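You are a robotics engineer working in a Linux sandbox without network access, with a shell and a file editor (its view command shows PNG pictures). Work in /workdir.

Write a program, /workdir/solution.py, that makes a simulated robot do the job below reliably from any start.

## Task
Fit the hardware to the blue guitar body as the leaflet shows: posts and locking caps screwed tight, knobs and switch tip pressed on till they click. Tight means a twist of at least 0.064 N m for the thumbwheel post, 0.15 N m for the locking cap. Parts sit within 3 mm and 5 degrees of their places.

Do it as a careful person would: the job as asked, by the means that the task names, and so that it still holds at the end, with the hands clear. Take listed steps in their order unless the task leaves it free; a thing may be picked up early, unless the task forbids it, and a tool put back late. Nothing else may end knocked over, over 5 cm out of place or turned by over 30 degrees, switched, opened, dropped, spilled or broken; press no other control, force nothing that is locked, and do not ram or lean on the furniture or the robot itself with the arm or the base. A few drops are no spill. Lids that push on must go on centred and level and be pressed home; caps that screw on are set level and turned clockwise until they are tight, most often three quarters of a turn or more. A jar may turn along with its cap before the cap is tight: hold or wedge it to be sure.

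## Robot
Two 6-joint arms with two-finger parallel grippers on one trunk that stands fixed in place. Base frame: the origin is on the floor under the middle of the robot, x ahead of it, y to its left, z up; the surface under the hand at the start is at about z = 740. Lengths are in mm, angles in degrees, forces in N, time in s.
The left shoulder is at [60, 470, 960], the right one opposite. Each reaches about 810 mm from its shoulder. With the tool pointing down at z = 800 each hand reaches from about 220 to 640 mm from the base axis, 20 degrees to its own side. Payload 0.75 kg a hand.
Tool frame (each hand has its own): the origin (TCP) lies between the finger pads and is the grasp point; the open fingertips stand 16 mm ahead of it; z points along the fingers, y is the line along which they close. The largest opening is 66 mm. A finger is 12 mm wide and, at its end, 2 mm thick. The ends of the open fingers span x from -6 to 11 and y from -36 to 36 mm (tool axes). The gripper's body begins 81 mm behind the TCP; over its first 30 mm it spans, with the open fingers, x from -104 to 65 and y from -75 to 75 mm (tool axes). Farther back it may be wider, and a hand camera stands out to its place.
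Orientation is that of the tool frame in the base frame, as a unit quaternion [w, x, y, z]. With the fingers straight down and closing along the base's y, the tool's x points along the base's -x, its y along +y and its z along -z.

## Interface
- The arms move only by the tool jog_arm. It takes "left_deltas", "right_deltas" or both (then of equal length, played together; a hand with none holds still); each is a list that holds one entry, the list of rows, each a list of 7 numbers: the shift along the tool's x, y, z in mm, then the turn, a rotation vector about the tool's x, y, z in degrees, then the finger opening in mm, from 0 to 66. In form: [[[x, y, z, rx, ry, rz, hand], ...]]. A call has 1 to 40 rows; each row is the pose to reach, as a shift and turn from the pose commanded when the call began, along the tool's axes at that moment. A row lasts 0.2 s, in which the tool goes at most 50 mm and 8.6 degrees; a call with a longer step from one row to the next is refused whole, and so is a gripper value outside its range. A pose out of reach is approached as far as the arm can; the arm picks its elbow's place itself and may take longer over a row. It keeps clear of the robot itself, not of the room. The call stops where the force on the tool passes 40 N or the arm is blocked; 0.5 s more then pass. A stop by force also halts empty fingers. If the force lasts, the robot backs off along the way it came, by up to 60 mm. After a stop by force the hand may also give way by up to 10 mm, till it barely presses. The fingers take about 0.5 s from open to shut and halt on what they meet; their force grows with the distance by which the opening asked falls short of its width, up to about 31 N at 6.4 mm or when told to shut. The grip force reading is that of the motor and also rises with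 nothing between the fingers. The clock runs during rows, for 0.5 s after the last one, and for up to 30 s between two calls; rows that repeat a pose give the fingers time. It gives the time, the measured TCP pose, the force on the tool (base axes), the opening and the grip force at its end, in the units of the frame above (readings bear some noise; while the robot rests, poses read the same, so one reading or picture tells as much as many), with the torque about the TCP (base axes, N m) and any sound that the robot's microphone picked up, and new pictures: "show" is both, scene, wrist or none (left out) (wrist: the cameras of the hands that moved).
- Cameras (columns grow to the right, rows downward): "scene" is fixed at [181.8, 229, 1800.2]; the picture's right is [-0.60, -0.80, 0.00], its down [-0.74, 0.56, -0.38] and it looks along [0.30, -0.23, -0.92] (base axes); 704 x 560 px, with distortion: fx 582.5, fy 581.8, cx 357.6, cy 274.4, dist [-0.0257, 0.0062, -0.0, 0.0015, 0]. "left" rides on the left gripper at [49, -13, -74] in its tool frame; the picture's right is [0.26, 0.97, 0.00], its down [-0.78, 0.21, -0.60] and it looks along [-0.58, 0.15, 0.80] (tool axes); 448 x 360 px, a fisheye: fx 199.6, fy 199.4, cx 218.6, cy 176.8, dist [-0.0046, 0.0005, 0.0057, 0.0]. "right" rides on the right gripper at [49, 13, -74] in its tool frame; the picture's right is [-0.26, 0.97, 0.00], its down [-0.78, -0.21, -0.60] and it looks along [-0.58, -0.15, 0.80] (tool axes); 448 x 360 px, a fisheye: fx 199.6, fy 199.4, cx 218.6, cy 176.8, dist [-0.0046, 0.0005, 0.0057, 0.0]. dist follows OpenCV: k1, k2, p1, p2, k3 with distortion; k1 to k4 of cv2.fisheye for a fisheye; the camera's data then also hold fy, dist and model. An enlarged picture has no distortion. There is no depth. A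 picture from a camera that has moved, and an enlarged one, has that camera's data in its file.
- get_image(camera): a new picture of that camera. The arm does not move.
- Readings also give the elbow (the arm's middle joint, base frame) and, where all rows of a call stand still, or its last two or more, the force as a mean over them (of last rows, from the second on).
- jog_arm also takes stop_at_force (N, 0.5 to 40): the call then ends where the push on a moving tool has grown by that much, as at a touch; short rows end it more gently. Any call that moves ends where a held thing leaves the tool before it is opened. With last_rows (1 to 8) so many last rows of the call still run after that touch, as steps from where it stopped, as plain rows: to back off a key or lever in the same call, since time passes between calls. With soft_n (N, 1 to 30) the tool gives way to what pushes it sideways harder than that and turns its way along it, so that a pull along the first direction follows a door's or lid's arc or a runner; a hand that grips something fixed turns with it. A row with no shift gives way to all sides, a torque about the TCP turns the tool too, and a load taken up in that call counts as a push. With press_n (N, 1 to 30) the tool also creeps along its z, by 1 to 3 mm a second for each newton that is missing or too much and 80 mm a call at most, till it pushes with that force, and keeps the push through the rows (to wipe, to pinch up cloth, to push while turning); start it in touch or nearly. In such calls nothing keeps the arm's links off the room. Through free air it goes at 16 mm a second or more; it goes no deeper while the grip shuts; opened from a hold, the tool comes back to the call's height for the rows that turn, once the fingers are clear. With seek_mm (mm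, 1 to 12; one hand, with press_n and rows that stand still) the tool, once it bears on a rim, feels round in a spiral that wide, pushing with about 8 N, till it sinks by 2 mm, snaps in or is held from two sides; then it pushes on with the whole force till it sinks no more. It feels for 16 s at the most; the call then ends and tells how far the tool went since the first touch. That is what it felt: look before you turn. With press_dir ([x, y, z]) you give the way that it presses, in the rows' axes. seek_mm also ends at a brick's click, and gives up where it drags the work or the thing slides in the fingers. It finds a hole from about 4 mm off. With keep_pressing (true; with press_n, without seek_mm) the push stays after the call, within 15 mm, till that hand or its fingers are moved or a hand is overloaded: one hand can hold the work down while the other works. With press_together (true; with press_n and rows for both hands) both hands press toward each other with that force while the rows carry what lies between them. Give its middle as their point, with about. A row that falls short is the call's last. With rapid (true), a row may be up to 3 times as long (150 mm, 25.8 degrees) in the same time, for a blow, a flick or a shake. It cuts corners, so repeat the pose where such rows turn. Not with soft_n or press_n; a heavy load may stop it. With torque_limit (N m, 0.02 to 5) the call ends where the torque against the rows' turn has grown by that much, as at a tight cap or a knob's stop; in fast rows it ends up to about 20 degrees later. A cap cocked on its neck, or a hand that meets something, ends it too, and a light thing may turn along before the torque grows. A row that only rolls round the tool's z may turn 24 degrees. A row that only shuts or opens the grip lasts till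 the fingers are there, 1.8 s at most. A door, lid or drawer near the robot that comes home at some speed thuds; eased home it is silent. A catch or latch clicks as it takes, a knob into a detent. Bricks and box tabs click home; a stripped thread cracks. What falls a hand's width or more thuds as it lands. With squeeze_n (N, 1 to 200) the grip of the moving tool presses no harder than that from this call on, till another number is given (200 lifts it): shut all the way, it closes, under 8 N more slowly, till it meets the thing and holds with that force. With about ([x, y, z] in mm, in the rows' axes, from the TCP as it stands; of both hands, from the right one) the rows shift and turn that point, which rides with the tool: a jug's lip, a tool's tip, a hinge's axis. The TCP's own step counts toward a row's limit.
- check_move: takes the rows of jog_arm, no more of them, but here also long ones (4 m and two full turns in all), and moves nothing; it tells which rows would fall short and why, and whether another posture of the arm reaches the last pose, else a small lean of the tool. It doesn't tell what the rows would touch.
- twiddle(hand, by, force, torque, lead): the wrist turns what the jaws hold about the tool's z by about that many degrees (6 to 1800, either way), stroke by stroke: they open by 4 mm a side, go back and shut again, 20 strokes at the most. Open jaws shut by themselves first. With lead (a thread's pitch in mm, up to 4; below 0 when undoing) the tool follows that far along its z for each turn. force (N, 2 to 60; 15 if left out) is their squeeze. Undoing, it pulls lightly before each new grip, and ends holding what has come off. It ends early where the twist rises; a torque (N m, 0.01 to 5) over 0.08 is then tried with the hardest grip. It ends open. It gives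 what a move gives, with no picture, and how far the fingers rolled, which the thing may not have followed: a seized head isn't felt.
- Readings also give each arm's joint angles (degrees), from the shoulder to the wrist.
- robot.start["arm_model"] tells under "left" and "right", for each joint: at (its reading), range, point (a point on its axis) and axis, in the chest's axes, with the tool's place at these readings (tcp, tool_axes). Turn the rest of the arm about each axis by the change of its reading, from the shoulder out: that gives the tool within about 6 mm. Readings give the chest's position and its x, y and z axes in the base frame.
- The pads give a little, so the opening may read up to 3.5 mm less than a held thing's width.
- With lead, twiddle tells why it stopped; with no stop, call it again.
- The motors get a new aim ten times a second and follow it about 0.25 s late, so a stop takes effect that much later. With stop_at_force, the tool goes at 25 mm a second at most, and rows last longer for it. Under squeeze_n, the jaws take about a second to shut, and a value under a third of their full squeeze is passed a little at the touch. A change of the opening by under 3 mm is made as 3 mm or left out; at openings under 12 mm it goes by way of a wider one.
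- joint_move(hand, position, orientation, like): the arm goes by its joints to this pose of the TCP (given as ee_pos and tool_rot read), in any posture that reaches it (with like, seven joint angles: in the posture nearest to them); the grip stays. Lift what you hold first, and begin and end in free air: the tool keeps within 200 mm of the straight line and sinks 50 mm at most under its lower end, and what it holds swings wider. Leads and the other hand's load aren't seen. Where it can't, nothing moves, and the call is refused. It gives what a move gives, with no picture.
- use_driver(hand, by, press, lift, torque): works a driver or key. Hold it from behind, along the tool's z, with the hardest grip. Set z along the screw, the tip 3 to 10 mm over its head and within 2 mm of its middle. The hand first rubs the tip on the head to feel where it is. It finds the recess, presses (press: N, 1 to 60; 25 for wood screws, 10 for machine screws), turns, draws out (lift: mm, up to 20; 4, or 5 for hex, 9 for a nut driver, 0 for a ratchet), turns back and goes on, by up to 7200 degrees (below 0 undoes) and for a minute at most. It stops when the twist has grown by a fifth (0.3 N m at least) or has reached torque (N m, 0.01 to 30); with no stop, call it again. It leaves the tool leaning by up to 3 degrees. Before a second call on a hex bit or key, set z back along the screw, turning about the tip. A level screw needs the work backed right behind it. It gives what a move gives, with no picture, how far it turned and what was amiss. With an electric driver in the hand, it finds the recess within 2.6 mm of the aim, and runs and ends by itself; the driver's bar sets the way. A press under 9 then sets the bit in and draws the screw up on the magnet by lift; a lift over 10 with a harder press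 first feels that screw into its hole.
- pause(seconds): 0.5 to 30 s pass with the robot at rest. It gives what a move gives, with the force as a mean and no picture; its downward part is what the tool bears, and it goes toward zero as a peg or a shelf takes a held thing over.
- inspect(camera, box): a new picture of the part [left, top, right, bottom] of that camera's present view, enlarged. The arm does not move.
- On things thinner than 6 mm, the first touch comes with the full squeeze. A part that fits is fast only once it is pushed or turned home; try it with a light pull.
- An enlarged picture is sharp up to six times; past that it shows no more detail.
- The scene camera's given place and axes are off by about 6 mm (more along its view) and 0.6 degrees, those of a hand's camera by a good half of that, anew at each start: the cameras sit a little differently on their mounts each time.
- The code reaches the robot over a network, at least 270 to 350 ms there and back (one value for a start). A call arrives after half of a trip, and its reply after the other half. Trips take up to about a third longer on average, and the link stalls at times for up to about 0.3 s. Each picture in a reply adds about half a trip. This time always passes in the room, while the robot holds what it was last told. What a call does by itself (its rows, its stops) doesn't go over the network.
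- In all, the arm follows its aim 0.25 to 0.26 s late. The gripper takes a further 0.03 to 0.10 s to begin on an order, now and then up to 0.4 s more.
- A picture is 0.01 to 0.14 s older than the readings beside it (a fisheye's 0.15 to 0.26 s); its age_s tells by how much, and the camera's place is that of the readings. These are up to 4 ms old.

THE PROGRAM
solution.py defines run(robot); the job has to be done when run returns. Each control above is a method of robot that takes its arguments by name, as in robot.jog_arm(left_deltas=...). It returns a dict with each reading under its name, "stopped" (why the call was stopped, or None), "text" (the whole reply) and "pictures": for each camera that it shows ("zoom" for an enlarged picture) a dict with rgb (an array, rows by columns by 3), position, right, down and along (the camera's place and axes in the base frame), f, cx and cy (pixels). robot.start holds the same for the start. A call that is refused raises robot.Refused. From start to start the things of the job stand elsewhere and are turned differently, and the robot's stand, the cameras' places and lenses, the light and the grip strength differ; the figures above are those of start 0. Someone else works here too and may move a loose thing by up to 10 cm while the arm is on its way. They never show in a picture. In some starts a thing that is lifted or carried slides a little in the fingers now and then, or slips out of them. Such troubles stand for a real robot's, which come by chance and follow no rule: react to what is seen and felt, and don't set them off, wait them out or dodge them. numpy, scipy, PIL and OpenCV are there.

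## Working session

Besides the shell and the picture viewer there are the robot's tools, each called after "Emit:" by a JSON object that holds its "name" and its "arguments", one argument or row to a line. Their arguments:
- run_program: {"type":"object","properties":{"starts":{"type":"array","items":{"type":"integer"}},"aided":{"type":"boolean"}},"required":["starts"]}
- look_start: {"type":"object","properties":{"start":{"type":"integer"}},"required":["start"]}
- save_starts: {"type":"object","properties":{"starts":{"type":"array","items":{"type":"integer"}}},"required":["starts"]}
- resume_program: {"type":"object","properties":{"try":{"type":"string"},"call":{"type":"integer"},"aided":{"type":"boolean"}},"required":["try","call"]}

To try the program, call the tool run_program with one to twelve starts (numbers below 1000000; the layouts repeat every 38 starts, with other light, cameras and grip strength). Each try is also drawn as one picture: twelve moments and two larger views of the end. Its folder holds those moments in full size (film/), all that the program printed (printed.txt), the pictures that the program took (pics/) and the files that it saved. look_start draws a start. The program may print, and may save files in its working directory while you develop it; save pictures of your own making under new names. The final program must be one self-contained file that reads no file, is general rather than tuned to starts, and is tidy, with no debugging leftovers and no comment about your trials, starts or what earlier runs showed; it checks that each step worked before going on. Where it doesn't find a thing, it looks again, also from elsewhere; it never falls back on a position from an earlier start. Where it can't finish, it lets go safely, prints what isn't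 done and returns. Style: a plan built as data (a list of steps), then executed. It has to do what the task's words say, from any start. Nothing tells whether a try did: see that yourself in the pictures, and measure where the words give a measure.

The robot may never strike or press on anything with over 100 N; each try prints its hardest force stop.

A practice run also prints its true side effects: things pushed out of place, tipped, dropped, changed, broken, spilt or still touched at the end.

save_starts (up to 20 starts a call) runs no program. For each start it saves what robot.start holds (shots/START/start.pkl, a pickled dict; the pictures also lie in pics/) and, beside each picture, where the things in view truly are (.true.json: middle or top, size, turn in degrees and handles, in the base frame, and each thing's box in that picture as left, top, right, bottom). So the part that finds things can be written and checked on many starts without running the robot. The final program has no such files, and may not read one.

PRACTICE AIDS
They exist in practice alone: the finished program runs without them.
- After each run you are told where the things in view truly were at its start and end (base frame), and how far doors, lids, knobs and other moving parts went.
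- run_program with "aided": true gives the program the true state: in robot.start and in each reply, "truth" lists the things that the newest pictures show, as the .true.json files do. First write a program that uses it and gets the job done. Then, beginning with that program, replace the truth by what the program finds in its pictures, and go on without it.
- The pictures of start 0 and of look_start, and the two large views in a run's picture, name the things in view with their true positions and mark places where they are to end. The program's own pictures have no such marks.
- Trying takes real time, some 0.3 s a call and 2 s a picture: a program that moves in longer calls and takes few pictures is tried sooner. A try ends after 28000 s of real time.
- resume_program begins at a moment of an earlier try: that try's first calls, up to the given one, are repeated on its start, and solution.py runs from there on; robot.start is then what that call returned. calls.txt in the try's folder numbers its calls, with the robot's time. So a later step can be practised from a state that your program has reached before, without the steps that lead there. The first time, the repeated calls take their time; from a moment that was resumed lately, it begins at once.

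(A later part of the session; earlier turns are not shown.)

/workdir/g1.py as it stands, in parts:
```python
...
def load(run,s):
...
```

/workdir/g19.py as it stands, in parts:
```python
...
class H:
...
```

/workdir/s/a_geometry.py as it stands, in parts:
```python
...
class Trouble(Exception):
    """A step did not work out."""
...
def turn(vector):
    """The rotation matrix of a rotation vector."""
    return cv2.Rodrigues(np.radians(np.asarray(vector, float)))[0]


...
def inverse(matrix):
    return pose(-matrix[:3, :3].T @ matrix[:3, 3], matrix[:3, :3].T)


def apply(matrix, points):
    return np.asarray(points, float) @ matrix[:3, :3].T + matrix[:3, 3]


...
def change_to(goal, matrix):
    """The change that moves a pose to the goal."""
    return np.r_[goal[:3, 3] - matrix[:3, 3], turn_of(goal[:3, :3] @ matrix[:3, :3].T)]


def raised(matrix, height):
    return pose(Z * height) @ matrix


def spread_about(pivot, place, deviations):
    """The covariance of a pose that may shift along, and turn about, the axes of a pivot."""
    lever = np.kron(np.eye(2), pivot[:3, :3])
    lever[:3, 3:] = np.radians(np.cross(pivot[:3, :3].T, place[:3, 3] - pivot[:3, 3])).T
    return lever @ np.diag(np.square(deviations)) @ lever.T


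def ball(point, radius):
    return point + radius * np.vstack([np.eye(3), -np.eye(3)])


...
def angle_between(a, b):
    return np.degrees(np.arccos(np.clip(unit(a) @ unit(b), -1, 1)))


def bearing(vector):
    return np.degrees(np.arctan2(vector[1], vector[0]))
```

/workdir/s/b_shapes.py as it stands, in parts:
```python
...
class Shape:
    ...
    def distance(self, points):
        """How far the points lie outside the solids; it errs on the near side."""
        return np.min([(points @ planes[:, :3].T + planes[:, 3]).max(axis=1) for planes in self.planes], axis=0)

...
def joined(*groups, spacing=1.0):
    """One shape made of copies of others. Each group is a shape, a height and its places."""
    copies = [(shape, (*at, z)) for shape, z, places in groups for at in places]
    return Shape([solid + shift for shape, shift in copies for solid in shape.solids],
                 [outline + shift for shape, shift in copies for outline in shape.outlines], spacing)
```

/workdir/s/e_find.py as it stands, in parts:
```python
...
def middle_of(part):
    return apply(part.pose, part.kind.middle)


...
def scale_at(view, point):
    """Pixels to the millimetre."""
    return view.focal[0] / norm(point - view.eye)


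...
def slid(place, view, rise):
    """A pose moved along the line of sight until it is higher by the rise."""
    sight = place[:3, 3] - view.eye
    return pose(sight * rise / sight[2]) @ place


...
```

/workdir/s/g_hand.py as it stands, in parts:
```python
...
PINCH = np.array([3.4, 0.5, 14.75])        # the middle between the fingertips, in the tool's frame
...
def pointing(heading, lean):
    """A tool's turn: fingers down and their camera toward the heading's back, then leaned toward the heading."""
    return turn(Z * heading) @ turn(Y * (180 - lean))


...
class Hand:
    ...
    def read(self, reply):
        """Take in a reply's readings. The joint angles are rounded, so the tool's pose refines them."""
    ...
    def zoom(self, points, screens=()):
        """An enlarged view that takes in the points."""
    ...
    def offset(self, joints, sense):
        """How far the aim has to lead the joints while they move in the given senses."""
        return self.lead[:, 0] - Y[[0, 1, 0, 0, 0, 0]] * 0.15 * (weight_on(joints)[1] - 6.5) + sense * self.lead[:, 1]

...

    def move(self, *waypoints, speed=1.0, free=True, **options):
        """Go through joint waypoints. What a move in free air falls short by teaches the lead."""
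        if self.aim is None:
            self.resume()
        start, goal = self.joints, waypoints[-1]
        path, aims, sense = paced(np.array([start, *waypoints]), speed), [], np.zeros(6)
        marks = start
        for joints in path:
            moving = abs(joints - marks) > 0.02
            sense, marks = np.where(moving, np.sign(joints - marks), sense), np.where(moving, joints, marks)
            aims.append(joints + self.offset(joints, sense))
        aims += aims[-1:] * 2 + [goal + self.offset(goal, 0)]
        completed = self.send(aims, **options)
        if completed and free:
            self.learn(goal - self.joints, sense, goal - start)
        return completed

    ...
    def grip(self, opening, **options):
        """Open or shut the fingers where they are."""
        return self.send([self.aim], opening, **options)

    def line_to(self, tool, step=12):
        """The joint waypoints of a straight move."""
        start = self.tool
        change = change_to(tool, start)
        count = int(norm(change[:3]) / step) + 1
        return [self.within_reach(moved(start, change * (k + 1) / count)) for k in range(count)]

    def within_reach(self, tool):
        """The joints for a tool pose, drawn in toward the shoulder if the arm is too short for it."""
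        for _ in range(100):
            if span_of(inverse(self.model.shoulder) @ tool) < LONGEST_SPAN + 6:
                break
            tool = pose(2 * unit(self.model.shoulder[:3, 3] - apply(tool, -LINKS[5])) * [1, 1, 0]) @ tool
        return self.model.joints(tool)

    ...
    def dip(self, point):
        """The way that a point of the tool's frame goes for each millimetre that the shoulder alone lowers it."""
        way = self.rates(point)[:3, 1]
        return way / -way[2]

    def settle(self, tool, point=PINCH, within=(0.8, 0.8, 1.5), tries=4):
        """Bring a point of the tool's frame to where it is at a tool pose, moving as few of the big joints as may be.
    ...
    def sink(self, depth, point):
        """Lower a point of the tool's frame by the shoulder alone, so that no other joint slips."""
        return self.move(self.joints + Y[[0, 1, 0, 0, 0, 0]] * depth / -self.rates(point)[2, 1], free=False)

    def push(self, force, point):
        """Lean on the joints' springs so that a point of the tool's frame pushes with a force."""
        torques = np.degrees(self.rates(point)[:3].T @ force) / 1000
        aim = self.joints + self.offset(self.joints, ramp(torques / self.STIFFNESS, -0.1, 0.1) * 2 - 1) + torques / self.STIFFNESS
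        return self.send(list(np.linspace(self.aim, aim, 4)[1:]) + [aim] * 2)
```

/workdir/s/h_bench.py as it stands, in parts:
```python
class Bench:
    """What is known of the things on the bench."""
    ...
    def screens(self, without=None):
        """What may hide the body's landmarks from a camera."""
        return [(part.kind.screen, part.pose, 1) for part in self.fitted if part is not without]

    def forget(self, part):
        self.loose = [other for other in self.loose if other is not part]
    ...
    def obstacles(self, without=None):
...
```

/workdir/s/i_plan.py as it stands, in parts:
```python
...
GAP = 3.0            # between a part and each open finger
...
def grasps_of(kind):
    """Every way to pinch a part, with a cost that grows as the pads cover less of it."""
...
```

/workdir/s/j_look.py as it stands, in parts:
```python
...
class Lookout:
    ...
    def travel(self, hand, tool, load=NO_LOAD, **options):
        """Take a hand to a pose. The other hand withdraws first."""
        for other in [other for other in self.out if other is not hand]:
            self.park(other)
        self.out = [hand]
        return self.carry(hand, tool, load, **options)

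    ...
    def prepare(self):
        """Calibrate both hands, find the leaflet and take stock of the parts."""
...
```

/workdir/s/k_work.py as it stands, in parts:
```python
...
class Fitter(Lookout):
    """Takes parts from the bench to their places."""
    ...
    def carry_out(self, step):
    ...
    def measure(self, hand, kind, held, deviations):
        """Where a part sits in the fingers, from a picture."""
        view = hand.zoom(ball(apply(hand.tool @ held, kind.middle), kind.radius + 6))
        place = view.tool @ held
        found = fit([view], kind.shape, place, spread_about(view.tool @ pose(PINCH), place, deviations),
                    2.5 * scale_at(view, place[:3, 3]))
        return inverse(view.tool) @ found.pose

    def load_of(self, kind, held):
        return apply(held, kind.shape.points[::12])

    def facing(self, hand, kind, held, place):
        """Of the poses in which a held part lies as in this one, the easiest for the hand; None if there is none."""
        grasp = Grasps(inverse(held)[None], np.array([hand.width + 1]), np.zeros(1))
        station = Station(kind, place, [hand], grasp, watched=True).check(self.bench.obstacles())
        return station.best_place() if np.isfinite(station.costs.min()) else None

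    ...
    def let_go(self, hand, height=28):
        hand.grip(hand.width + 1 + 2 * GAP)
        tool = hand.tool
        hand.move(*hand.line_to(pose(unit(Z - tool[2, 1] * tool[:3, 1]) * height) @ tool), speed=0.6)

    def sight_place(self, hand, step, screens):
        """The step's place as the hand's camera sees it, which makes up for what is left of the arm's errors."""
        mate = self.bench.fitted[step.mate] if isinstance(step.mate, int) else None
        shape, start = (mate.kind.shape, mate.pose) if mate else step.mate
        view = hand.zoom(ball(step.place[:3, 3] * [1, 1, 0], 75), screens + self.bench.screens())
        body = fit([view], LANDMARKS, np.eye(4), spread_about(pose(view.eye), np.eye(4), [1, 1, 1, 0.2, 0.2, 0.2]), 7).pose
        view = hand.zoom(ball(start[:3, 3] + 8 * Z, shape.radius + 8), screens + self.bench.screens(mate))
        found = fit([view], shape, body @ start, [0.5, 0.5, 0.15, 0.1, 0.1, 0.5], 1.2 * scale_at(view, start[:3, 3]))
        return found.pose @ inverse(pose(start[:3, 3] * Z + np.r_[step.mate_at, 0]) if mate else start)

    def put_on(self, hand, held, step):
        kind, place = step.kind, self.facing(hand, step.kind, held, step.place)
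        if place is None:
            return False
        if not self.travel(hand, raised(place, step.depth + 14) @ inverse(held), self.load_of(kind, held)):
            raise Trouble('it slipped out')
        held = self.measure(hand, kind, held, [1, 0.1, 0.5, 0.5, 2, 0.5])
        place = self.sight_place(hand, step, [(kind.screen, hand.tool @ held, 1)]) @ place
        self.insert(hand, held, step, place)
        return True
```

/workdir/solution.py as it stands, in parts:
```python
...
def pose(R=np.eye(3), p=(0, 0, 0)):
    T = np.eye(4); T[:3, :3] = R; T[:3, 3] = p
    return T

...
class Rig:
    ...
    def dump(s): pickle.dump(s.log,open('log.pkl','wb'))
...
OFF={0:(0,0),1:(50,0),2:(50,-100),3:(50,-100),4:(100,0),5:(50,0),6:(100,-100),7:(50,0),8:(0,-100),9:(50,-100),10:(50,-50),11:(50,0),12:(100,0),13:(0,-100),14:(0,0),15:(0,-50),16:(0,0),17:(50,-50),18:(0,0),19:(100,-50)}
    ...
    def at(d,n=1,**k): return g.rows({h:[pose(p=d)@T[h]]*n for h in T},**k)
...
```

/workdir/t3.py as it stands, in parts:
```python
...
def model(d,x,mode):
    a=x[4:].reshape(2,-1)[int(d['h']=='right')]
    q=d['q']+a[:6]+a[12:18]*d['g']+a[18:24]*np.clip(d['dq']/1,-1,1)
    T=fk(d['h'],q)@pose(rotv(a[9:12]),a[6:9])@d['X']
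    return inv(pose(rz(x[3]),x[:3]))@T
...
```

```bash
cd /workdir; python3 - <<'E'
t=open('s/k_work.py').read()
t=t[:t.index("    def sight_place(")]+'''    def sight_place(self, hand, step, screens):
        """How the step's place is shifted as the hand's camera sees it, which makes up for the arm's errors."""
        shape, nominal = step.mate
        view = hand.zoom(ball(step.place[:3, 3] * [1, 1, 0], 75), screens + self.bench.screens())
        body = fit([view], LANDMARKS, np.eye(4), spread_about(pose(view.eye), np.eye(4), [1, 1, 1, 0.2, 0.2, 0.2]), 7).pose
        view = hand.zoom(apply(nominal, shape.points * 1.3), screens + self.bench.screens(shape))
        found = fit([view], shape, body @ nominal, [0.5, 0.5, 0.15, 0.1, 0.1, 0.5], 1.2 * scale_at(view, nominal[:3, 3]))
        return found.pose @ inverse(nominal)

    def put_on(self, hand, held, step):
        """Take a held part to its place and fasten it. Tells whether the grasp allows that."""
        kind, place = step.kind, self.facing(hand, step.kind, held, step.place)
        if place is None:
            return False
        if not self.travel(hand, raised(place, step.depth + 14) @ inverse(held), self.load_of(kind, held)):
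            raise Trouble('it slipped out')
        held = self.measure(hand, kind, held, [1, 0.1, 0.5, 0.5, 2, 0.5])
        shift = self.sight_place(hand, step, [(kind.screen, hand.tool @ held, 1)])
        held = self.insert(hand, held, step, shift @ place)
        step.finish(self, hand, held, step, shift)
        self.bench.fitted.append(Found(kind, raised(step.place, -step.travel), 1, True))
        return True

    def insert(self, hand, held, step, place):
        """Lower a part onto its mate. If it lands on the rim, a picture in touch tells the way."""
        mouth, kind = raised(place, step.depth), step.kind
        tolerances = step.play, 1.2, min(60 * step.play / kind.radius, 1.5)
        hand.move(*hand.line_to(pose(-3 * hand.dip(held[:3, 3])) @ mouth @ inverse(held)), speed=0.4)
        for _ in range(6):
            point = held[:3, 3]
            hand.settle(pose(-2.5 * hand.dip(point)) @ mouth @ inverse(held), point, tolerances)
            hand.sink(apply(hand.tool, point)[2] - mouth[2, 3] + 4, point)
            if apply(hand.tool, point)[2] < mouth[2, 3] - 2:
                break
            held = self.measure_in_touch(hand, kind, held, mouth[2, 3])
            hand.sink(-2.5, point)
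        else:
            raise Trouble('it does not go in')
        while (left := (hand.tool @ held)[2, 3] - place[2, 3]) > 0.5:
            hand.move(*hand.line_to(raised(hand.tool, -min(left + 2, 7))), speed=0.3, free=False)
            if (hand.tool @ held)[2, 3] - place[2, 3] > left - 1:
                break
        return held

    def measure_in_touch(self, hand, kind, held, level):
        """Where a part sits in the fingers while its underside rests on a level, which settles its distance."""
        view = hand.zoom(ball(apply(hand.tool @ held, kind.middle), kind.radius + 6))
        place = slid(view.tool @ held, view, level - (view.tool @ held)[2, 3])
        found = fit([view], kind.shape, place, [1, 1, 0.1, 1.5, 1.5, 1.5], 1.5 * scale_at(view, place[:3, 3]))
        return inverse(view.tool) @ found.pose

    def lay(self, hand, held, step, shift):
        self.let_go(hand)

    def press(self, hand, held, step, shift):
        for force in range(8, 36, 4):
            hand.push(-Z * force, held[:3, 3])
            if 'click' in hand.reply['text']:
                break
        hand.move(hand.joints, free=False)
        self.let_go(hand)

    def screw(self, hand, held, step, shift):
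        self.let_go(hand, 8)
        width = step.kind.grips[0][1]
        other, tools = best_stroke(step.kind, shift @ raised(step.place, -step.travel), [hand], self.bench.obstacles())
        self.travel(hand, raised(tools[0], 12), opening=width + 2 * GAP)
        for _ in range(int(900 / (5 * len(tools))) + 1):
            hand.move(*hand.line_to(tools[0]), speed=0.4)
            hand.settle(tools[0], within=(1, 0.7, 3))
            hand.grip(0, squeeze_n=12)
            hand.move(*map(hand.model.joints, tools[1:]), free=False, relax=False)
            hand.grip(width + 2 * GAP)
            hand.move(*[hand.within_reach(raised(tool, 4)) for tool in tools[::-1]])
        self.let_go(hand)


# ------------------------------------------------------------------- the plan

Step = namedtuple('Step', 'name kind place depth travel play mate finish')
ATTEMPTS, SQUEEZE = 8, 200


def steps(kind, places, mouth, seat, home, play, mate, finish, mate_at=None, mate_level=0):
    return [Step(f'{kind.name} at {at[0]:g}, {at[1]:g}', kind, pose((*at, seat)), mouth - seat, seat - home, play,
                 (mate, pose((*(mate_at or at), mate_level))), finish) for at in places]


PAIR = [(43, 0), (-43, 0)]
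PLAN = [
    *steps(BLACK_PICKUP, CAVITIES[:1], 0, -17, -17, 0.3, CAVITY, Fitter.lay),
    *steps(CREAM_PICKUP, CAVITIES[1:], 0, -17, -17, 0.3, CAVITY, Fitter.lay),
    *steps(RING, CAVITIES[:1], 9, 0, 0, 0.3, BLACK_PICKUP.shape, Fitter.lay, mate_level=-17),
    *steps(RING, CAVITIES[1:], 9, 0, 0, 0.3, CREAM_PICKUP.shape, Fitter.lay, mate_level=-17),
    *steps(POST, BUSHINGS, 0.15, -9, -9.6, 0.3, BUSHING, Fitter.screw),
    *steps(BRIDGE, [(0, 44)], 17.5, 5.8, 5.8, 0.3, joined((POST.shape, -9.6, PAIR)), Fitter.lay),
    *steps(SADDLE, [(x, 44) for x in POCKETS[::-1]], 17.5, 13, 13, 0.2, BRIDGE.shape, Fitter.lay, (0, 44), 5.8),
    *steps(TAILPIECE, [(0, 92)], 22.6, 2, 2, 0.4, joined((STUD, 0, PAIR)), Fitter.lay),
    *steps(CAP, STUDS, 22.6, 15.5, 14.8, 0.3, STUD, Fitter.screw),
    *steps(KNOB, POTS, 15.4, 5, 3, 0.4, POT, Fitter.press),
    *steps(TIP, [SWITCH], 15, 7, 5, 0.3, LEVER, Fitter.press),
]


def run(robot):
    fitter = Fitter(robot)
    fitter.prepare()
    for step in PLAN:
        fitter.carry_out(step)
'''
open('s/k_work.py','w').write(t)
def edit(p,*pairs):
    t=open(p).read()
    for a,b in pairs:
        assert a in t,(p,a); t=t.replace(a,b)
    open(p,'w').write(t)
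edit('s/h_bench.py',("if part is not without]\n\n    def forget","if part.kind.shape is not without]\n\n    def forget"))
edit('s/g_hand.py',("speed=1.0, free=True, **options):","speed=1.0, free=True, relax=True, **options):"),("aims += aims[-1:] * 2 + [goal + self.offset(goal, 0)]","aims += aims[-1:] * 2 + [goal + self.offset(goal, 0)] * relax"))
open('s/i_plan.py','a').write('''

def best_stroke(kind, place, hands, obstacles):
    """A hand, and the tool poses along which it turns a round part clockwise about its axis the farthest."""
    grasps = grasps_of(kind)
    chosen = (grasps.costs < 1.2) & (grasps.tools[:, 2, 2] < -0.7) & (grasps.tools[:, 1, 1] > 0)
    turns = np.array([pose(rotation=turn(-Z * angle)) for angle in range(0, 360, 5)])
    tools = place @ turns @ grasps.tools[chosen, None]
    tightness = obstacles.tightness(tools, grasps.widths[0] + 2 * GAP)
    choices = []
    for hand in hands:
        joints, strain = hand.model.strain(tools)
        onward = (np.isfinite(strain) & (tightness < 6) & (abs(np.roll(joints, -1, axis=1) - joints) < 20).all(axis=2))
        lengths = np.zeros(onward.shape, int)
        for _ in range(37):
            lengths = onward * (1 + np.roll(lengths, -1, axis=1))
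        scores = 3 * np.log(lengths + 0.1) - (grasps.costs + 3 * grasps.tools[:, 2, 2])[chosen, None] - np.minimum(tightness, 9)
        grasp, first = np.unravel_index(scores.argmax(), scores.shape)
        choices.append((scores.max(), hand, np.roll(tools[grasp], -first, axis=0)[:lengths[grasp, first]]))
    _, hand, stroke = max(choices, key=lambda choice: choice[0])
    if len(stroke) < 5:
        raise Trouble('no hand can turn it')
    return hand, stroke
''')
E
cat > build.py <<'E'
import sys,glob
t=''.join(open(f).read() for f in sorted(glob.glob('/workdir/s/*.py')))
for a in sys.argv[1:]: t+='\n\n'+open(f'/workdir/exp/{a}.py').read()
open('/workdir/solution.py','w').write(t); compile(t,'solution.py','exec'); print(len(t.splitlines()),'lines')
E
cat > exp/rec.py <<'E'
import pickle, time, os, sys, traceback
np.set_printoptions(precision=2, suppress=True, linewidth=200)
class Rec:
    n = 0; t = 0.0; truth = None
    def __init__(s, robot, first=0):
        s.robot = robot; s.start = robot.start; s.Refused = robot.Refused; Rec.n = first
        s.f = open('calls.pkl', 'wb') if not getattr(robot, 'replay', 0) else None
        s.keep('start', {}, robot.start)
    def keep(s, name, k, r):
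        Rec.t = r.get('time', Rec.t); Rec.truth = r.get('truth', Rec.truth)
        if s.f:
            r = dict(r); r['pictures'] = {c: {**p, 'rgb': None} for c, p in r.get('pictures', {}).items()}
            pickle.dump((Rec.n, name, k, r), s.f); s.f.flush()
    def __getattr__(s, name):
        def call(**k):
            r = getattr(s.robot, name)(**k); Rec.n += 1; s.keep(name, k, r)
            if r.get('stopped'): say('STOPPED', r['stopped'])
            for line in r.get('text', '').splitlines():
                if 'sound' in line or 'heard' in line or 'click' in line: say('SOUND', line)
            return r
        return call
def say(*a):
    with open('dev.txt', 'a') as f: print('[%d %.0f]' % (Rec.n, Rec.t), *a, file=f)
def which(robot):
    for s in range(20):
        st = pickle.load(open(f'/workdir/shots/{s}/start.pkl', 'rb'))
        if np.allclose(st['pictures']['scene']['position'], robot.start['pictures']['scene']['position'], atol=.5): return s
class _P(pickle.Pickler):
    def persistent_id(s, o):
        if isinstance(o, Rec): return 'robot'
        if isinstance(o, (type, Kind, Shape)):
            for k, v in globals().items():
                if v is o: return k
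def checkpoint(fitter, tag):
    with open(f'state_{Rec.n}_{tag}.pkl', 'wb') as f: _P(f).dump(fitter)
def restore(path, robot):
    class U(pickle.Unpickler):
        def persistent_load(s, k): return robot if k == 'robot' else globals()[k]
    return U(open(path, 'rb')).load()
def brief(p): return '%s %s t%.0f h%.0f sc%.2f' % (p.kind.name, middle_of(p).round(1), angle_between(p.pose[:3, 2], Z), bearing(p.pose[:3, 0 if abs(p.pose[2, 2]) > .9 else 2]), p.score)
def wrap(owner, name, after=None, before=None):
    space = owner if isinstance(owner, dict) else None
    f = space[name] if space else getattr(owner, name)
    def g(*a, **k):
        b = before(*a, **k) if before else None
        r = f(*a, **k)
        if after: after(r, b, *a, **k)
        return r
    space.__setitem__(name, g) if space else setattr(owner, name, g)
G = globals(); LAST = {}
wrap(G, 'fit', lambda r, b, *a, **k: LAST.update(fit=r, views=a[0]))
wrap(G, 'find_parts', lambda r, b, *a, **k: [say('  found', brief(p)) for p in r])
wrap(G, 'find_leaflet', lambda r, b, *a: say('leaflet', r[0][:2, 3], bearing(r[0][:, 0]).round(), round(r[1], 2)))
def lean(T): return '%.0f' % (angle_between(T[:3, 2], -Z) * np.sign(T[2, 0] * -1 + 1e-9))
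wrap(G, 'plan', lambda r, b, p, *a: say('plan', brief(p), r.hand.side, 'final' if r.final else 'via %s' % brief(p._replace(pose=r.target)), 'lean', lean(r.source @ r.grasp), lean(r.target @ r.grasp), 'tips', apply(r.grasp, PINCH), 'open', r.opening))
wrap(G, 'best_stroke', lambda r, b, *a: say('stroke', r[0].side, 5 * len(r[1]) - 5, 'lean', lean(r[1][0]), 'tips', apply(r[1][0], PINCH)))
wrap(Lookout, 'calibrate', lambda r, b, s, h: say('calibrated', h.side, len(r), h.model.errors, 'tint %.2f' % h.tint))
wrap(Lookout, 'look_again', lambda r, b, s, h, p: say('  again', brief(r[0]) if r[0] else None, middle_of(r[0]) - middle_of(p) if r[0] else ''))
for _n in ('measure', 'measure_in_touch'):
    wrap(Fitter, _n, lambda r, b, s, h, k, held, d, n=_n: say(' ', n, change_to(r, held), 'sc %.2f' % LAST['fit'].score, 'y %.2f' % apply(r, k.middle)[1], 'w', h.width))
wrap(Fitter, 'sight_place', lambda r, b, s, h, st, sc: say('  sight', change_to(r @ st.place, st.place), 'sc %.2f seen %.0f' % (LAST['fit'].score, LAST['fit'].seen)))
wrap(Hand, 'settle', lambda r, b, h, T, point=PINCH, *a, **k: say('  settle', b[0], '->', apply(h.tool, point) - apply(T, point), change_to(h.tool, T)[3:], Rec.n - b[1], 'calls'), lambda h, T, point=PINCH, *a, **k: (apply(h.tool, point) - apply(T, point), Rec.n))
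wrap(Hand, 'sink', lambda r, b, h, d, p: say('  sink %.1f' % d, b, '->', apply(h.tool, p), 'F', h.reply[h.side + '_ft_force']), lambda h, d, p: apply(h.tool, p))
wrap(Fitter, 'insert', lambda r, b, s, h, held, st, place: say('  inserted', change_to(h.tool @ r, place), 'z %.1f' % (h.tool @ r)[2, 3]))
def truths(name=None):
    return [(t['name'], t['centre'], t.get('tilt'), t.get('yaw')) for t in (Rec.truth or []) if name is None or name in t['name']]
E
cat > exp/x1.py <<'E'
JOBS = {0: [0, 2, 1], 1: [4], 5: [13, 14], 7: [16, 19], 11: [0, 2], 14: [16, 19], 16: [4], 18: [13, 14]}
def _push(r, b, h, F, p): say('  push', F, apply(h.tool, p), 'F', h.reply[h.side + '_ft_force'], h.reply.get(h.side + '_mean force'), 'lag', h.aim - h.joints)
wrap(Hand, 'push', _push)
def _move(r, b, h, *w, **k):
    if k.get('relax') is False:
        say('  turned lag', h.aim - h.joints, 'T', h.reply[h.side + '_ft_torque'], 'F', h.reply[h.side + '_ft_force'], 'w', h.width, apply(h.tool, PINCH))
        h.zoom(ball(apply(h.tool, PINCH), 22)); say('    ', [t for t in truths() if 'post' in t[0] or 'cap' in t[0]])
wrap(Hand, 'move', _move)
wrap(Hand, 'sink', lambda r, b, h, d, p: h.zoom(ball(apply(h.tool, p), 30)))
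wrap(Fitter, 'let_go', lambda r, b, s, h, *a: (h.zoom(ball(apply(h.tool, PINCH) - 20 * Z, 45)), say('  let go', truths())))
def run(robot):
    s = which(robot); robot = Rec(robot); t0 = time.process_time()
    try:
        fitter = Fitter(robot); fitter.prepare(); say('cpu', time.process_time() - t0)
        for k in JOBS[s]:
            checkpoint(fitter, k); step = PLAN[k]; say('STEP', step.name)
            if step.finish is Fitter.lay or 1: step = step._replace()
            fitter.carry_out(step)
    except Exception: say(traceback.format_exc()); print(traceback.format_exc()[-300:])
    say('cpu', time.process_time() - t0)
E
python3 build.py rec x1; cat > g21.py <<'E'
import sys; sys.argv=['x']; exec(open('/workdir/g19.py').read())
for s in (0,4,6):
    O=np.array([441.5+OFF[s][0],-6+OFF[s][1],792.7]); hands=[H(h,O) for h in SIDES]; b=Bench(); b.leaflet=pose((245,0,0)); b.leaflet_width=1; b.platform=190-O[0]
    for st in PLAN:
        if st.finish is Fitter.screw:
            t=time.time(); h,T=best_stroke(st.kind,raised(st.place,-st.travel),hands,b.obstacles()); print(s,st.name,h.side,5*len(T)-5,angle_between(T[0,:3,2],-Z),apply(inverse(st.place)@T[0],PINCH),time.time()-t)
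        b.fitted.append(Found(st.kind,raised(st.place,-st.travel),1,1))
E
python3 g21.py
```

```text
1758 lines
0 thumbwheel post at 43, 44 left 115 22.500000000276646 [ 2.41 -0.21 11.38] 0.36717748641967773
0 thumbwheel post at -43, 44 left 180 0.00011459665254114654 [-0.   0.  10.5] 0.16365718841552734
0 locking cap at 43, 92 left 180 0.00011459665254114654 [-0.    0.    1.55] 0.31394028663635254
0 locking cap at -43, 92 left 180 0.00011459665254114654 [-0.    0.    1.55] 0.1679394245147705Traceback (most recent call last):
  File "/workdir/g21.py", line 6, in <module>
    t=time.time(); h,T=best_stroke(st.kind,raised(st.place,-st.travel),hands,b.obstacles()); print(s,st.name,h.side,5*len(T)-5,angle_between(T[0,:3,2],-Z),apply(inverse(st.place)@T[0],PINCH),time.time()-t)
                       ~~~~~~~~~~~^^^^^^^^^^^^^^^^^^^^^^^^^^^^^^^^^^^^^^^^^^^^^^^^^^^^^^^^^
  File "/workdir/s/i_plan.py", line 178, in best_stroke
    raise Trouble('no hand can turn it')
d.Trouble: no hand can turn it
```

```bash
cd /workdir; python3 - <<'E'
t=open('s/i_plan.py').read()
t=t[:t.index("def best_stroke")]+'''def best_stroke(kind, place, hands, obstacles):
    """A hand, and the tool poses along which it turns a round part clockwise about its axis the farthest."""
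    _, width, _, low, high, _ = kind.grips[0]
    leans = np.arange(-45, 46, 5)
    grasps = np.array([pose((4 * sine, 0, low + (high - low) / 4 + 5 * abs(sine)), pointing(0, lean)) @ pose(-PINCH)
                       for lean, sine in zip(leans, np.sin(np.radians(leans)))])
    tools = place @ np.array([pose(rotation=turn(-Z * angle)) for angle in range(0, 360, 5)]) @ grasps[:, None]
    roomy, choices = obstacles.tightness(tools, width + 2 * GAP) < 6, []
    for hand in hands:
        joints, strain = hand.model.strain(tools)
        onward = roomy & np.isfinite(strain) & (abs(np.roll(joints, -1, axis=1) - joints) < 20).all(axis=2)
        lengths = np.zeros(onward.shape, int)
        for _ in range(37):
            lengths = onward * (1 + np.roll(lengths, -1, axis=1))
        scores = np.log(lengths + 0.1) - (leans[:, None] / 55) ** 2
        grasp, first = np.unravel_index(scores.argmax(), scores.shape)
        choices.append((scores.max(), hand, np.roll(tools[grasp], -first, axis=0)[:lengths[grasp, first]]))
    _, hand, stroke = max(choices, key=lambda choice: choice[0])
    if len(stroke) < 5:
        raise Trouble('no hand can turn it')
    return hand, stroke
'''
open('s/i_plan.py','w').write(t)
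E
python3 g21.py; python3 build.py rec x1
```

```text
0 thumbwheel post at 43, 44 left 110 15.000000000427717 [ 1.03 -0.09 11.89] 0.0733952522277832
0 thumbwheel post at -43, 44 left 180 0.00011459665254114654 [ 0.   0.  10.6] 0.06048989295959473
0 locking cap at 43, 92 left 180 0.00011459665254114654 [0.   0.   1.92] 0.12838149070739746
0 locking cap at -43, 92 left 180 0.00011459665254114654 [0.   0.   1.92] 0.08572173118591309
4 thumbwheel post at 43, 44 left 70 35.00000000016364 [ 2.29 -0.2  13.47] 0.06380343437194824
4 thumbwheel post at -43, 44 left 120 20.00000000031485 [ 1.35  0.24 12.31] 0.0637674331665039
4 locking cap at 43, 92 left 95 30.000000000198483 [1.97 0.35 4.43] 0.06738758087158203
4 locking cap at -43, 92 left 180 0.00011459665254114654 [0.   0.   1.92] 0.06336498260498047
6 thumbwheel post at 43, 44 right 50 25.00000000024577 [ 0.15  1.68 12.71] 0.06415057182312012
6 thumbwheel post at -43, 44 right 180 0.00011459665254114654 [ 0.   0.  10.6] 0.06545615196228027
6 locking cap at 43, 92 right 95 35.00000000016364 [0.2  2.29 4.79] 0.061653852462768555
6 locking cap at -43, 92 right 155 15.000000000427717 [-0.52  0.9   3.22] 0.06135249137878418
1758 lines
```

Emit:
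{"name": "run_program", "arguments": {
  "starts": [0,14],
  "aided": true
}}

```text
start 0: the program ran to its end; ended at 321 s after 154 calls; force stops 0; side effects: none; picture: runs/008_start0/film.png
truly, at the start (base frame, mm): black humbucker pickup middle [640.0, 252.0, 758.0], turned -79.0 degrees; pickup ring middle [423.0, 391.0, 752.0], turned 22.0 degrees; cream humbucker pickup middle [637.0, 371.0, 753.0], turned 5.0 degrees; pickup ring middle [402.0, 255.0, 752.0], turned 150.0 degrees; guitar bridge middle [526.0, -266.0, 755.0], turned 77.0 degrees; brass saddle middle [282.0, 307.0, 756.0], turned 144.0 degrees; brass saddle middle [358.0, 346.0, 756.0], turned 12.0 degrees; brass saddle middle [487.0, 353.0, 756.0], turned -94.0 degrees; brass saddle middle [511.0, 242.0, 756.0], turned -165.0 degrees; brass saddle middle [565.0, 346.0, 756.0], turned -38.0 degrees; brass saddle middle [489.0, 276.0, 756.0], turned 59.0 degrees; tailpiece middle [537.0, -325.0, 755.0], turned -70.0 degrees; thumbwheel post middle [640.0, -327.0, 751.0], turned -69.0 degrees; locking cap middle [610.0, -375.0, 755.0], turned 99.0 degrees; thumbwheel post middle [317.0, -303.0, 760.0], turned 66.0 degrees; locking cap middle [513.0, -434.0, 755.0], turned 47.0 degrees
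truly, at the end (base frame, mm): black humbucker pickup middle [442.0, -5.0, 790.0], turned -90.0 degrees; pickup ring middle [442.0, -5.0, 796.0], turned -90.0 degrees; cream humbucker pickup middle [443.0, -93.0, 790.0], turned -90.0 degrees; pickup ring middle [402.0, 255.0, 752.0], turned 150.0 degrees; guitar bridge middle [526.0, -266.0, 755.0], turned 77.0 degrees; brass saddle middle [282.0, 307.0, 756.0], turned 144.0 degrees; brass saddle middle [358.0, 346.0, 756.0], turned 12.0 degrees; brass saddle middle [487.0, 353.0, 756.0], turned -94.0 degrees; brass saddle middle [511.0, 242.0, 756.0], turned -165.0 degrees; brass saddle middle [565.0, 346.0, 756.0], turned -38.0 degrees; brass saddle middle [489.0, 276.0, 756.0], turned 59.0 degrees; tailpiece middle [537.0, -325.0, 755.0], turned -70.0 degrees; thumbwheel post middle [640.0, -327.0, 751.0], turned -69.0 degrees; locking cap middle [610.0, -375.0, 755.0], turned 99.0 degrees; thumbwheel post middle [318.0, -302.0, 760.0], turned 53.0 degrees; locking cap middle [513.0, -434.0, 755.0], turned 47.0 degrees

start 14: the program ran to its end; ended at 489 s after 258 calls; force stops 0; side effects: none; picture: runs/008_start14/film.png
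truly, at the start (base frame, mm): black humbucker pickup middle [635.0, 275.0, 759.0], turned 103.0 degrees; pickup ring middle [382.0, 392.0, 752.0], turned 85.0 degrees; cream humbucker pickup middle [522.0, 255.0, 762.0], turned -14.0 degrees; pickup ring middle [422.0, 280.0, 752.0], turned -90.0 degrees; guitar bridge middle [310.0, -354.0, 755.0], turned -162.0 degrees; brass saddle middle [348.0, 283.0, 756.0], turned 150.0 degrees; brass saddle middle [607.0, 376.0, 756.0], turned 93.0 degrees; brass saddle middle [389.0, 237.0, 756.0], turned 99.0 degrees; brass saddle middle [558.0, 356.0, 756.0], turned -82.0 degrees; brass saddle middle [347.0, 237.0, 756.0], turned -142.0 degrees; brass saddle middle [405.0, 322.0, 756.0], turned 145.0 degrees; tailpiece middle [573.0, -359.0, 755.0], turned 109.0 degrees; thumbwheel post middle [412.0, -348.0, 760.0], turned 121.0 degrees; locking cap middle [488.0, -300.0, 755.0], turned 52.0 degrees; thumbwheel post middle [621.0, -258.0, 751.0], turned 2.0 degrees; locking cap middle [532.0, -425.0, 755.0], turned 8.0 degrees
truly, at the end (base frame, mm): black humbucker pickup middle [635.0, 275.0, 759.0], turned 103.0 degrees; pickup ring middle [382.0, 392.0, 752.0], turned 85.0 degrees; cream humbucker pickup middle [522.0, 255.0, 762.0], turned -14.0 degrees; pickup ring middle [422.0, 280.0, 752.0], turned -90.0 degrees; guitar bridge middle [310.0, -354.0, 755.0], turned -162.0 degrees; brass saddle middle [348.0, 283.0, 756.0], turned 150.0 degrees; brass saddle middle [607.0, 376.0, 756.0], turned 93.0 degrees; brass saddle middle [389.0, 237.0, 756.0], turned 99.0 degrees; brass saddle middle [558.0, 356.0, 756.0], turned -82.0 degrees; brass saddle middle [347.0, 237.0, 756.0], turned -142.0 degrees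; brass saddle middle [405.0, 322.0, 756.0], turned 145.0 degrees; tailpiece middle [573.0, -359.0, 755.0], turned 109.0 degrees; thumbwheel post middle [414.0, -347.0, 760.0], turned 48.0 degrees; locking cap middle [488.0, -300.0, 755.0], turned 52.0 degrees; thumbwheel post middle [621.0, -258.0, 751.0], turned 2.0 degrees; locking cap middle [532.0, -425.0, 755.0], turned 8.0 degrees
switch tip at 78, -144: it is not where it was
 fitter.carry_out(step)
    ~~~~~~~~~~~~~~~~^^^^^^
  File "solution.py", line 1489, in carry_out
    parts = self.loose_parts(step.kind, self.last_seen)
  File "solution.py", line 1475, in loose_parts
    raise Trouble(f'no {kind.name} is to be seen')
<run_path>.Trouble: no switch tip is to be seen
```

```bash
cd /workdir; cut -c1-260 runs/008_start0/dev.txt | sed 's/let go.*/let go/'
```

```text
[13 47] calibrated right 8 [ 45.16 -64.89  -1.49   0.14  -0.18   0.01   0.15  -1.17   2.48   0.     0.01  -0.03  -0.17  -0.16   0.    -0.07  -1.32  -1.9    0.12  -0.08  -0.17] tint -0.35
[24 94] calibrated left 8 [ 46.74 -61.21  -1.73   1.15  -0.04  -0.49  -3.54   0.51   0.01   0.     0.02  -0.06  -0.21   0.05  -0.    -1.82  -0.41  -2.07   0.27  -0.13   0.07] tint -0.39
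[24 94] leaflet [237. -36.] 3.0 0.82
[27 100]   found saddle [-158.4  312.6  -37.1] t0 h55 sc0.66
[28 100]   found saddle [-81.7 352.5 -37.1] t0 h102 sc0.74
[30 106]   found pickup ring [-17.7 397.4 -40.1] t1 h112 sc0.72
[31 106]   found saddle [ 71.9 247.8 -37. ] t0 h104 sc0.76
[31 106]   found saddle [ 49.6 282.  -37. ] t0 h150 sc0.76
[33 106]   found saddle [ 47.4 360.1 -37.1] t0 h-4 sc0.77
[34 106]   found saddle [126.8 353.2 -37. ] t0 h52 sc0.77
[36 115]   found black pickup [201.3 257.7 -35.4] t6 h13 sc0.75
[36 115]   found black pickup [201.3 257.7 -35.5] t6 h13 sc0.47
[36 115]   found black pickup [201.3 257.7 -35.5] t6 h13 sc0.47
[36 115]   found cream pickup [197.7 378.6 -39.6] t0 h95 sc0.76
[40 123]   found knob [ -69.1 -274.5  -36.2] t0 h2 sc0.70
[40 123]   found switch tip [-108.8 -233.1  -39.2] t86 h-170 sc0.71
[43 123]   found knob [-184.6 -319.   -40.6] t88 h176 sc0.60
[48 136]   found bridge [  85.3 -259.7  -37.9] t0 h167 sc0.77
[48 136]   found tailpiece [  90.6 -322.1  -37.7] t0 h23 sc0.51
[48 136]   found bridge [  85.3 -259.7  -37.9] t0 h167 sc0.52
[48 136]   found tailpiece [  96.6 -318.3  -37.7] t0 h20 sc0.56
[51 136]   found thumbwheel post [ 199.4 -320.   -42. ] t90 h112 sc0.51
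[51 136]   found locking cap [ 170.2 -368.1  -38.1] t0 h0 sc0.75
[54 136]   found knob [ 110.1 -375.5  -36.2] t0 h-3 sc0.73
[60 151]   found locking cap [  72.1 -427.7  -39.4] t0 h-0 sc0.50
[60 151] cpu 32.803467379
[60 151] STEP black pickup at 0, 0
[60 151] plan black pickup [201.3 257.7 -35.4] t6 h13 sc0.75 left final lean -24 -30 tips [ 3.23  0.   21.6 ] open 44.0
[63 166]   again black pickup [198.7 258.  -33.5] t7 h12 sc0.47 [-2.55  0.29  1.9 ]
[66 172]   settle [-1.12 -0.7  -0.64] -> [-0.07  0.01  0.25] [ 0.18  0.02 -0.05] 1 calls
[69 176]   measure [-0.16 -0.53 -0.04  0.22 -0.39  0.2 ] sc 0.73 y 0.04 w 37.2
[71 180]   measure [ 0.09  0.11 -0.01 -0.5   0.32 -0.07] sc 0.74 y 0.04 w 37.2
[73 180]   sight [ 0.19 -0.36  0.   -0.01  0.1   0.24] sc 0.00 seen 0
[78 190]   settle [-0.32  1.42  1.42] -> [ 0.61 -1.87 -0.07] [-0.7  -0.   -0.21] 4 calls
[79 192]   sink 6.4 [ 1.12 -2.81  2.43] -> [ 0.75 -1.73 -0.95] F [-2.8, 4.1, 0.4]
[81 192]   measure_in_touch [ 0.31 -0.14 -0.39  0.08  0.32  0.01] sc 0.70 y -0.08 w 37.2
[82 195]   sink -2.5 [ 0.34 -1.37 -1.13] -> [ 0.83 -2.34  0.97] F [2.1, -3.0, -2.5]
[84 197]   settle [ 0.34 -1.   -1.16] -> [-0.02  0.22 -0.29] [-0.11  0.02  0.05] 1 calls
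[85 199]   sink 6.2 [ 0.5  -0.72  2.21] -> [-0.9   0.33 -4.65] F [1.2, -2.5, -2.7]
[89 205]   inserted [ 0.3  -0.63  2.55  0.44 -0.54 -0.18] z -14.5
[92 208]   let go
[92 208] STEP pickup ring at 0, 0
[92 208] plan pickup ring [-17.7 397.4 -40.1] t1 h112 sc0.72 left final lean -23 -23 tips [0.  0.  3.5] open 53.0
[94 214]   again pickup ring [-17.7 397.  -39.6] t1 h112 sc0.81 [-0.05 -0.48  0.44]
[98 222]   settle [ 2.27 -0.76  1.18] -> [ 0.22 -0.15  0.63] [0.22 0.21 0.08] 2 calls
[101 226]   measure [-0.16 -0.23  0.08  0.03 -0.22  0.2 ] sc 0.98 y 0.27 w 45.6
[103 232]   measure [-0.1  -0.05 -0.09  0.04  0.25 -0.01] sc 0.96 y 0.22 w 45.6
[105 232]   sight [ 0.3  -0.76  0.83  0.03  0.22  0.58] sc 0.59 seen 378
[109 240]   settle [-0.42 -0.13  1.35] -> [-0.13  0.4  -0.82] [-0.07 -0.01 -0.08] 3 calls
[110 242]   sink 5.7 [ 0.49 -0.88 11.51] -> [-0.27 -0.01  7.36] F [-0.2, 0.8, 0.8]
[112 244]   inserted [-0.27  1.49 -0.28  0.44  0.22 -0.26] z 0.6
[115 248]   let go
[115 248] STEP cream pickup at 0, -88
[115 248] plan cream pickup [197.7 378.6 -39.6] t0 h95 sc0.76 left via cream pickup [-138.  -46.  -31.] t0 h90 sc0.76 lean 7 8 tips [-2.64  0.   15.3 ] open 44.0
[117 254]   again cream pickup [195.8 378.3 -39.1] t1 h95 sc0.64 [-1.91 -0.32  0.52]
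[121 262]   settle [-0.72 -0.18  3.54] -> [-0.38  0.16 -0.1 ] [-0.07 -0.07 -0.02] 2 calls
[124 266]   measure [-0.26 -0.15 -0.37  0.07  0.28  0.02] sc 0.61 y 0.37 w 37.2
[127 275]   sink 2.9 [-138.66  -45.51  -43.6 ] -> [-137.84  -46.35  -44.42] F [1.8, -3.3, -1.3]
[131 279]   let go
[132 279]   again cream pickup [-137.7  -45.8  -31.5] t1 h90 sc0.60 [-0.07  0.37  0.08]
[132 279] plan cream pickup [-137.7  -45.8  -31.5] t1 h90 sc0.60 right final lean -1 0 tips [ 0.   0.  18.5] open 44.0
[135 290]   again cream pickup [-138.3  -45.6  -30.8] t2 h90 sc0.59 [-0.56  0.29  0.64]
[137 294]   settle [-0.2   0.07  0.44] -> [-0.2   0.07  0.44] [-0.1  -0.1   0.12] 0 calls
[140 298]   measure [ 0.49 -0.71 -0.65  1.57  0.49  0.15] sc 0.56 y 0.14 w 37.2
[142 304]   measure [ 0.02 -0.04 -0.25  0.37 -0.08  0.01] sc 0.59 y 0.19 w 37.2
[144 304]   sight [ 0.57  0.83 -0.19  0.1  -0.16  0.26] sc 0.98 seen 20
[146 309]   settle [-2.39 -0.27 -0.63] -> [ 0.14  0.11 -0.04] [-0.04 -0.14  0.05] 1 calls
[147 310]   sink 6.5 [  1.26 -86.53   2.27] -> [  0.54 -87.84  -2.47] F [-1.8, -1.0, -1.0]
[151 316]   inserted [ 0.84  0.64  2.41 -0.55 -0.29 -0.02] z -14.8
[154 320]   let go
[154 320] cpu 38.054986287
```

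```bash
cd /workdir; cut -c1-260 runs/008_start14/dev.txt | sed 's/let go.*/let go/'; cat runs/008_start14/printed.txt
```

```text
[13 47] calibrated right 8 [ 52.77 -63.14  -1.67   0.26   0.25  -0.27  -1.51   2.34   1.5    0.     0.03  -0.07  -0.17   0.11  -0.     0.01   1.54  -1.99   0.36  -0.11   0.61] tint -0.50
[23 89] calibrated left 7 [ 38.1  -65.07  -1.53  -0.16   0.24  -0.4    1.1   -2.01  -1.52  -0.     0.    -0.02  -0.18  -0.02   0.     3.04  -2.64  -2.81  -0.12   0.22  -0.03] tint -0.54
[23 89] leaflet [231.  -6.] -3.0 0.78
[27 95]   found saddle [-52.1 242.4 -37. ] t0 h8 sc0.75
[27 95]   found saddle [-94.3 242.4 -37.1] t0 h128 sc0.71
[28 95]   found saddle [-93.3 288.5 -37.1] t0 h61 sc0.63
[29 95]   found saddle [-36.1 327.8 -37.1] t0 h56 sc0.71
[31 104]   found cream pickup [ 80.3 261.1 -30.3] t0 h76 sc0.74
[31 104]   found cream pickup [ 80.3 261.1 -30.3] t0 h76 sc0.47
[31 104]   found cream pickup [ 80.3 261.1 -30.3] t0 h76 sc0.47
[32 104]   found saddle [116.9 362.9 -37.1] t0 h8 sc0.74
[32 104]   found saddle [166.3 383.2 -37.1] t0 h3 sc0.72
[34 112]   found black pickup [194.9 282.3 -37.4] t7 h14 sc0.73
[37 120]   found bridge [-132.7 -350.9  -38. ] t1 h108 sc0.85
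[38 120]   found knob [-108.5 -270.1  -36.7] t0 h-1 sc0.76
[38 120]   found switch tip [ -45.9 -284.2  -39.4] t85 h-88 sc0.74
[40 120]   found thumbwheel post [ -29.7 -345.4  -33. ] t90 h-42 sc0.48
[43 120]   found knob [-112.9 -449.7  -45.5] t0 h-3 sc0.62
[45 131]   found tailpiece [ 131.6 -352.5  -44.4] t10 h18 sc0.85
[45 131]   found tailpiece [ 131.6 -352.5  -44.4] t10 h18 sc0.56
[45 131]   found tailpiece [ 131.6 -352.5  -44.4] t10 h18 sc0.56
[46 131]   found knob [ 126.9 -283.6  -36.5] t0 h1 sc0.74
[46 131]   found thumbwheel post [ 175.8 -256.3  -42.2] t90 h-179 sc0.47
[47 131]   found locking cap [  44.7 -298.1  -38.9] t1 h1 sc0.67
[67 146] cpu 34.982590393
[67 146] STEP knob at -92, 18
[67 146] plan knob [-108.5 -270.1  -36.7] t0 h-1 sc0.76 right final lean -0 0 tips [0.  0.  4.5] open 30.4
[69 162]   again knob [-108.7 -266.4  -36.2] t0 h0 sc0.69 [-0.18  3.76  0.49]
[71 167]   settle [-0.26  0.55 -0.51] -> [-0.26  0.55 -0.51] [0.03 0.09 0.28] 0 calls
[74 170]   measure [-0.14 -0.24  0.    0.66 -0.03 -3.61] sc 0.48 y 0.35 w 22.6
[76 174]   measure [-0.2  -0.07  0.17  0.21 -0.65 -0.27] sc 0.45 y 0.31 w 22.6
[78 174]   sight [ 0.1   0.84 -0.11  0.04  0.06 -0.01] sc 0.70 seen 8
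[83 184]   settle [ 0.17 -1.21  2.35] -> [ 0.44 -0.09 -1.25] [ 0.53 -0.1   0.16] 4 calls
[84 186]   sink 5.3 [-91.13  19.31  16.54] -> [-92.03  17.3   13.07] F [-1.8, -3.0, -0.4]
[87 190]   inserted [ 0.4  -0.06 -0.37  0.53 -0.1   0.12] z 4.5
[88 192]   push [-0. -0. -8.] [-91.74  18.77   2.73] F [0.6, 2.1, 11.1] [1.11, 2.87, 11.58] lag [-0.06  0.29  0.54 -0.27  0.09  0.08]
[89 194] SOUND heard: snap
[89 194]   push [ -0.  -0. -12.] [-91.5   18.95   1.79] F [-0.1, 2.0, 16.2] [0.98, 2.19, 15.45] lag [-0.07  1.1   0.36 -0.22  0.55 -0.14]
[90 196]   push [ -0.  -0. -16.] [-91.57  19.12   1.7 ] F [2.6, 4.0, 21.4] [1.9, 4.21, 21.17] lag [-0.11  1.43  1.11 -0.18 -0.   -0.13]
[91 198]   push [ -0.  -0. -20.] [-91.54  19.19   1.51] F [2.8, 6.0, 25.5] [2.89, 6.09, 26.64] lag [-0.11  1.96  1.29 -0.12  0.09 -0.21]
[92 200]   push [ -0.  -0. -24.] [-91.75  18.72  -0.39] F [-0.2, 1.5, 24.5] [0.23, 1.33, 23.75] lag [ 0.02  2.36  1.42 -0.34  0.23 -0.13]
[93 202]   push [ -0.  -0. -28.] [-92.19  18.32  -4.71] F [1.7, 2.0, 25.8] [1.23, 3.12, 25.65] lag [-0.    2.75  1.41 -0.36  0.68 -0.3 ]
[94 203]   push [ -0.  -0. -32.] [-92.47  18.43  -5.11] F [2.8, 5.3, 37.5] [3.01, 5.71, 35.97] lag [-0.02  3.35  2.24 -0.38 -0.04  0.07]
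[98 209]   let go
[98 209] STEP switch tip at 78, -144
[98 209] plan switch tip [ -45.9 -284.2  -39.4] t85 h-88 sc0.74 right final lean 25 -60 tips [-1.6   0.    6.77] open 16.0
[100 213]   again switch tip [ -46.3 -282.2  -39.5] t84 h-89 sc0.82 [-0.44  1.97 -0.07]
[103 220]   settle [-0.66 -0.05  0.45] -> [0.53 0.46 0.62] [ 0.02 -0.11 -0.37] 1 calls
[106 223]   measure [ 0.56 -0.13 -0.72 -0.32 -3.76  0.71] sc 0.05 y 0.45 w 8.2
[109 234]   sink 7.9 [  78.46 -142.55   12.46] -> [  78.28 -142.37   10.34] F [-0.6, -0.1, 3.7]
[113 238]   let go
[114 238]   again None 
[130 263]   found pickup ring [-20.  287.4 -40.6] t0 h0 sc0.78
[130 263]   found pickup ring [-20.  287.4 -40.6] t0 h0 sc0.59
[130 263]   found pickup ring [-20.  287.4 -40.6] t0 h0 sc0.59
[133 269]   found pickup ring [-61.  399.6 -40.6] t0 h175 sc0.79
[153 312]   found tailpiece [ 130.6 -352.1  -40.8] t6 h18 sc0.48
[154 312]   found locking cap [  89.5 -417.8  -38.3] t1 h-1 sc0.71
[171 333]   found switch tip [  85.6 -146.7    9.2] t1 h-1 sc0.56
[172 333] plan switch tip [  85.6 -146.7    9.2] t1 h-1 sc0.56 right final lean 8 8 tips [-0.65  0.    5.04] open 16.0
[174 345]   again None 
[199 385]   found locking cap [  49.  -293.1  -38. ] t0 h1 sc0.47
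[202 392]   found tailpiece [ 138.7 -355.9  -42.7] t21 h20 sc0.48
[258 488] Traceback (most recent call last):
  File "solution.py", line 1756, in run
    fitter.carry_out(step)
    ~~~~~~~~~~~~~~~~^^^^^^
  File "solution.py", line 1489, in carry_out
    parts = self.loose_parts(step.kind, self.last_seen)
  File "solution.py", line 1475, in loose_parts
    raise Trouble(f'no {kind.name} is to be seen')
<run_path>.Trouble: no switch tip is to be seen

[258 488] cpu 116.865017793
switch tip at 78, -144: it is not where it was
 fitter.carry_out(step)
    ~~~~~~~~~~~~~~~~^^^^^^
  File "solution.py", line 1489, in carry_out
    parts = self.loose_parts(step.kind, self.last_seen)
  File "solution.py", line 1475, in loose_parts
    raise Trouble(f'no {kind.name} is to be seen')
<run_path>.Trouble: no switch tip is to be seen
```

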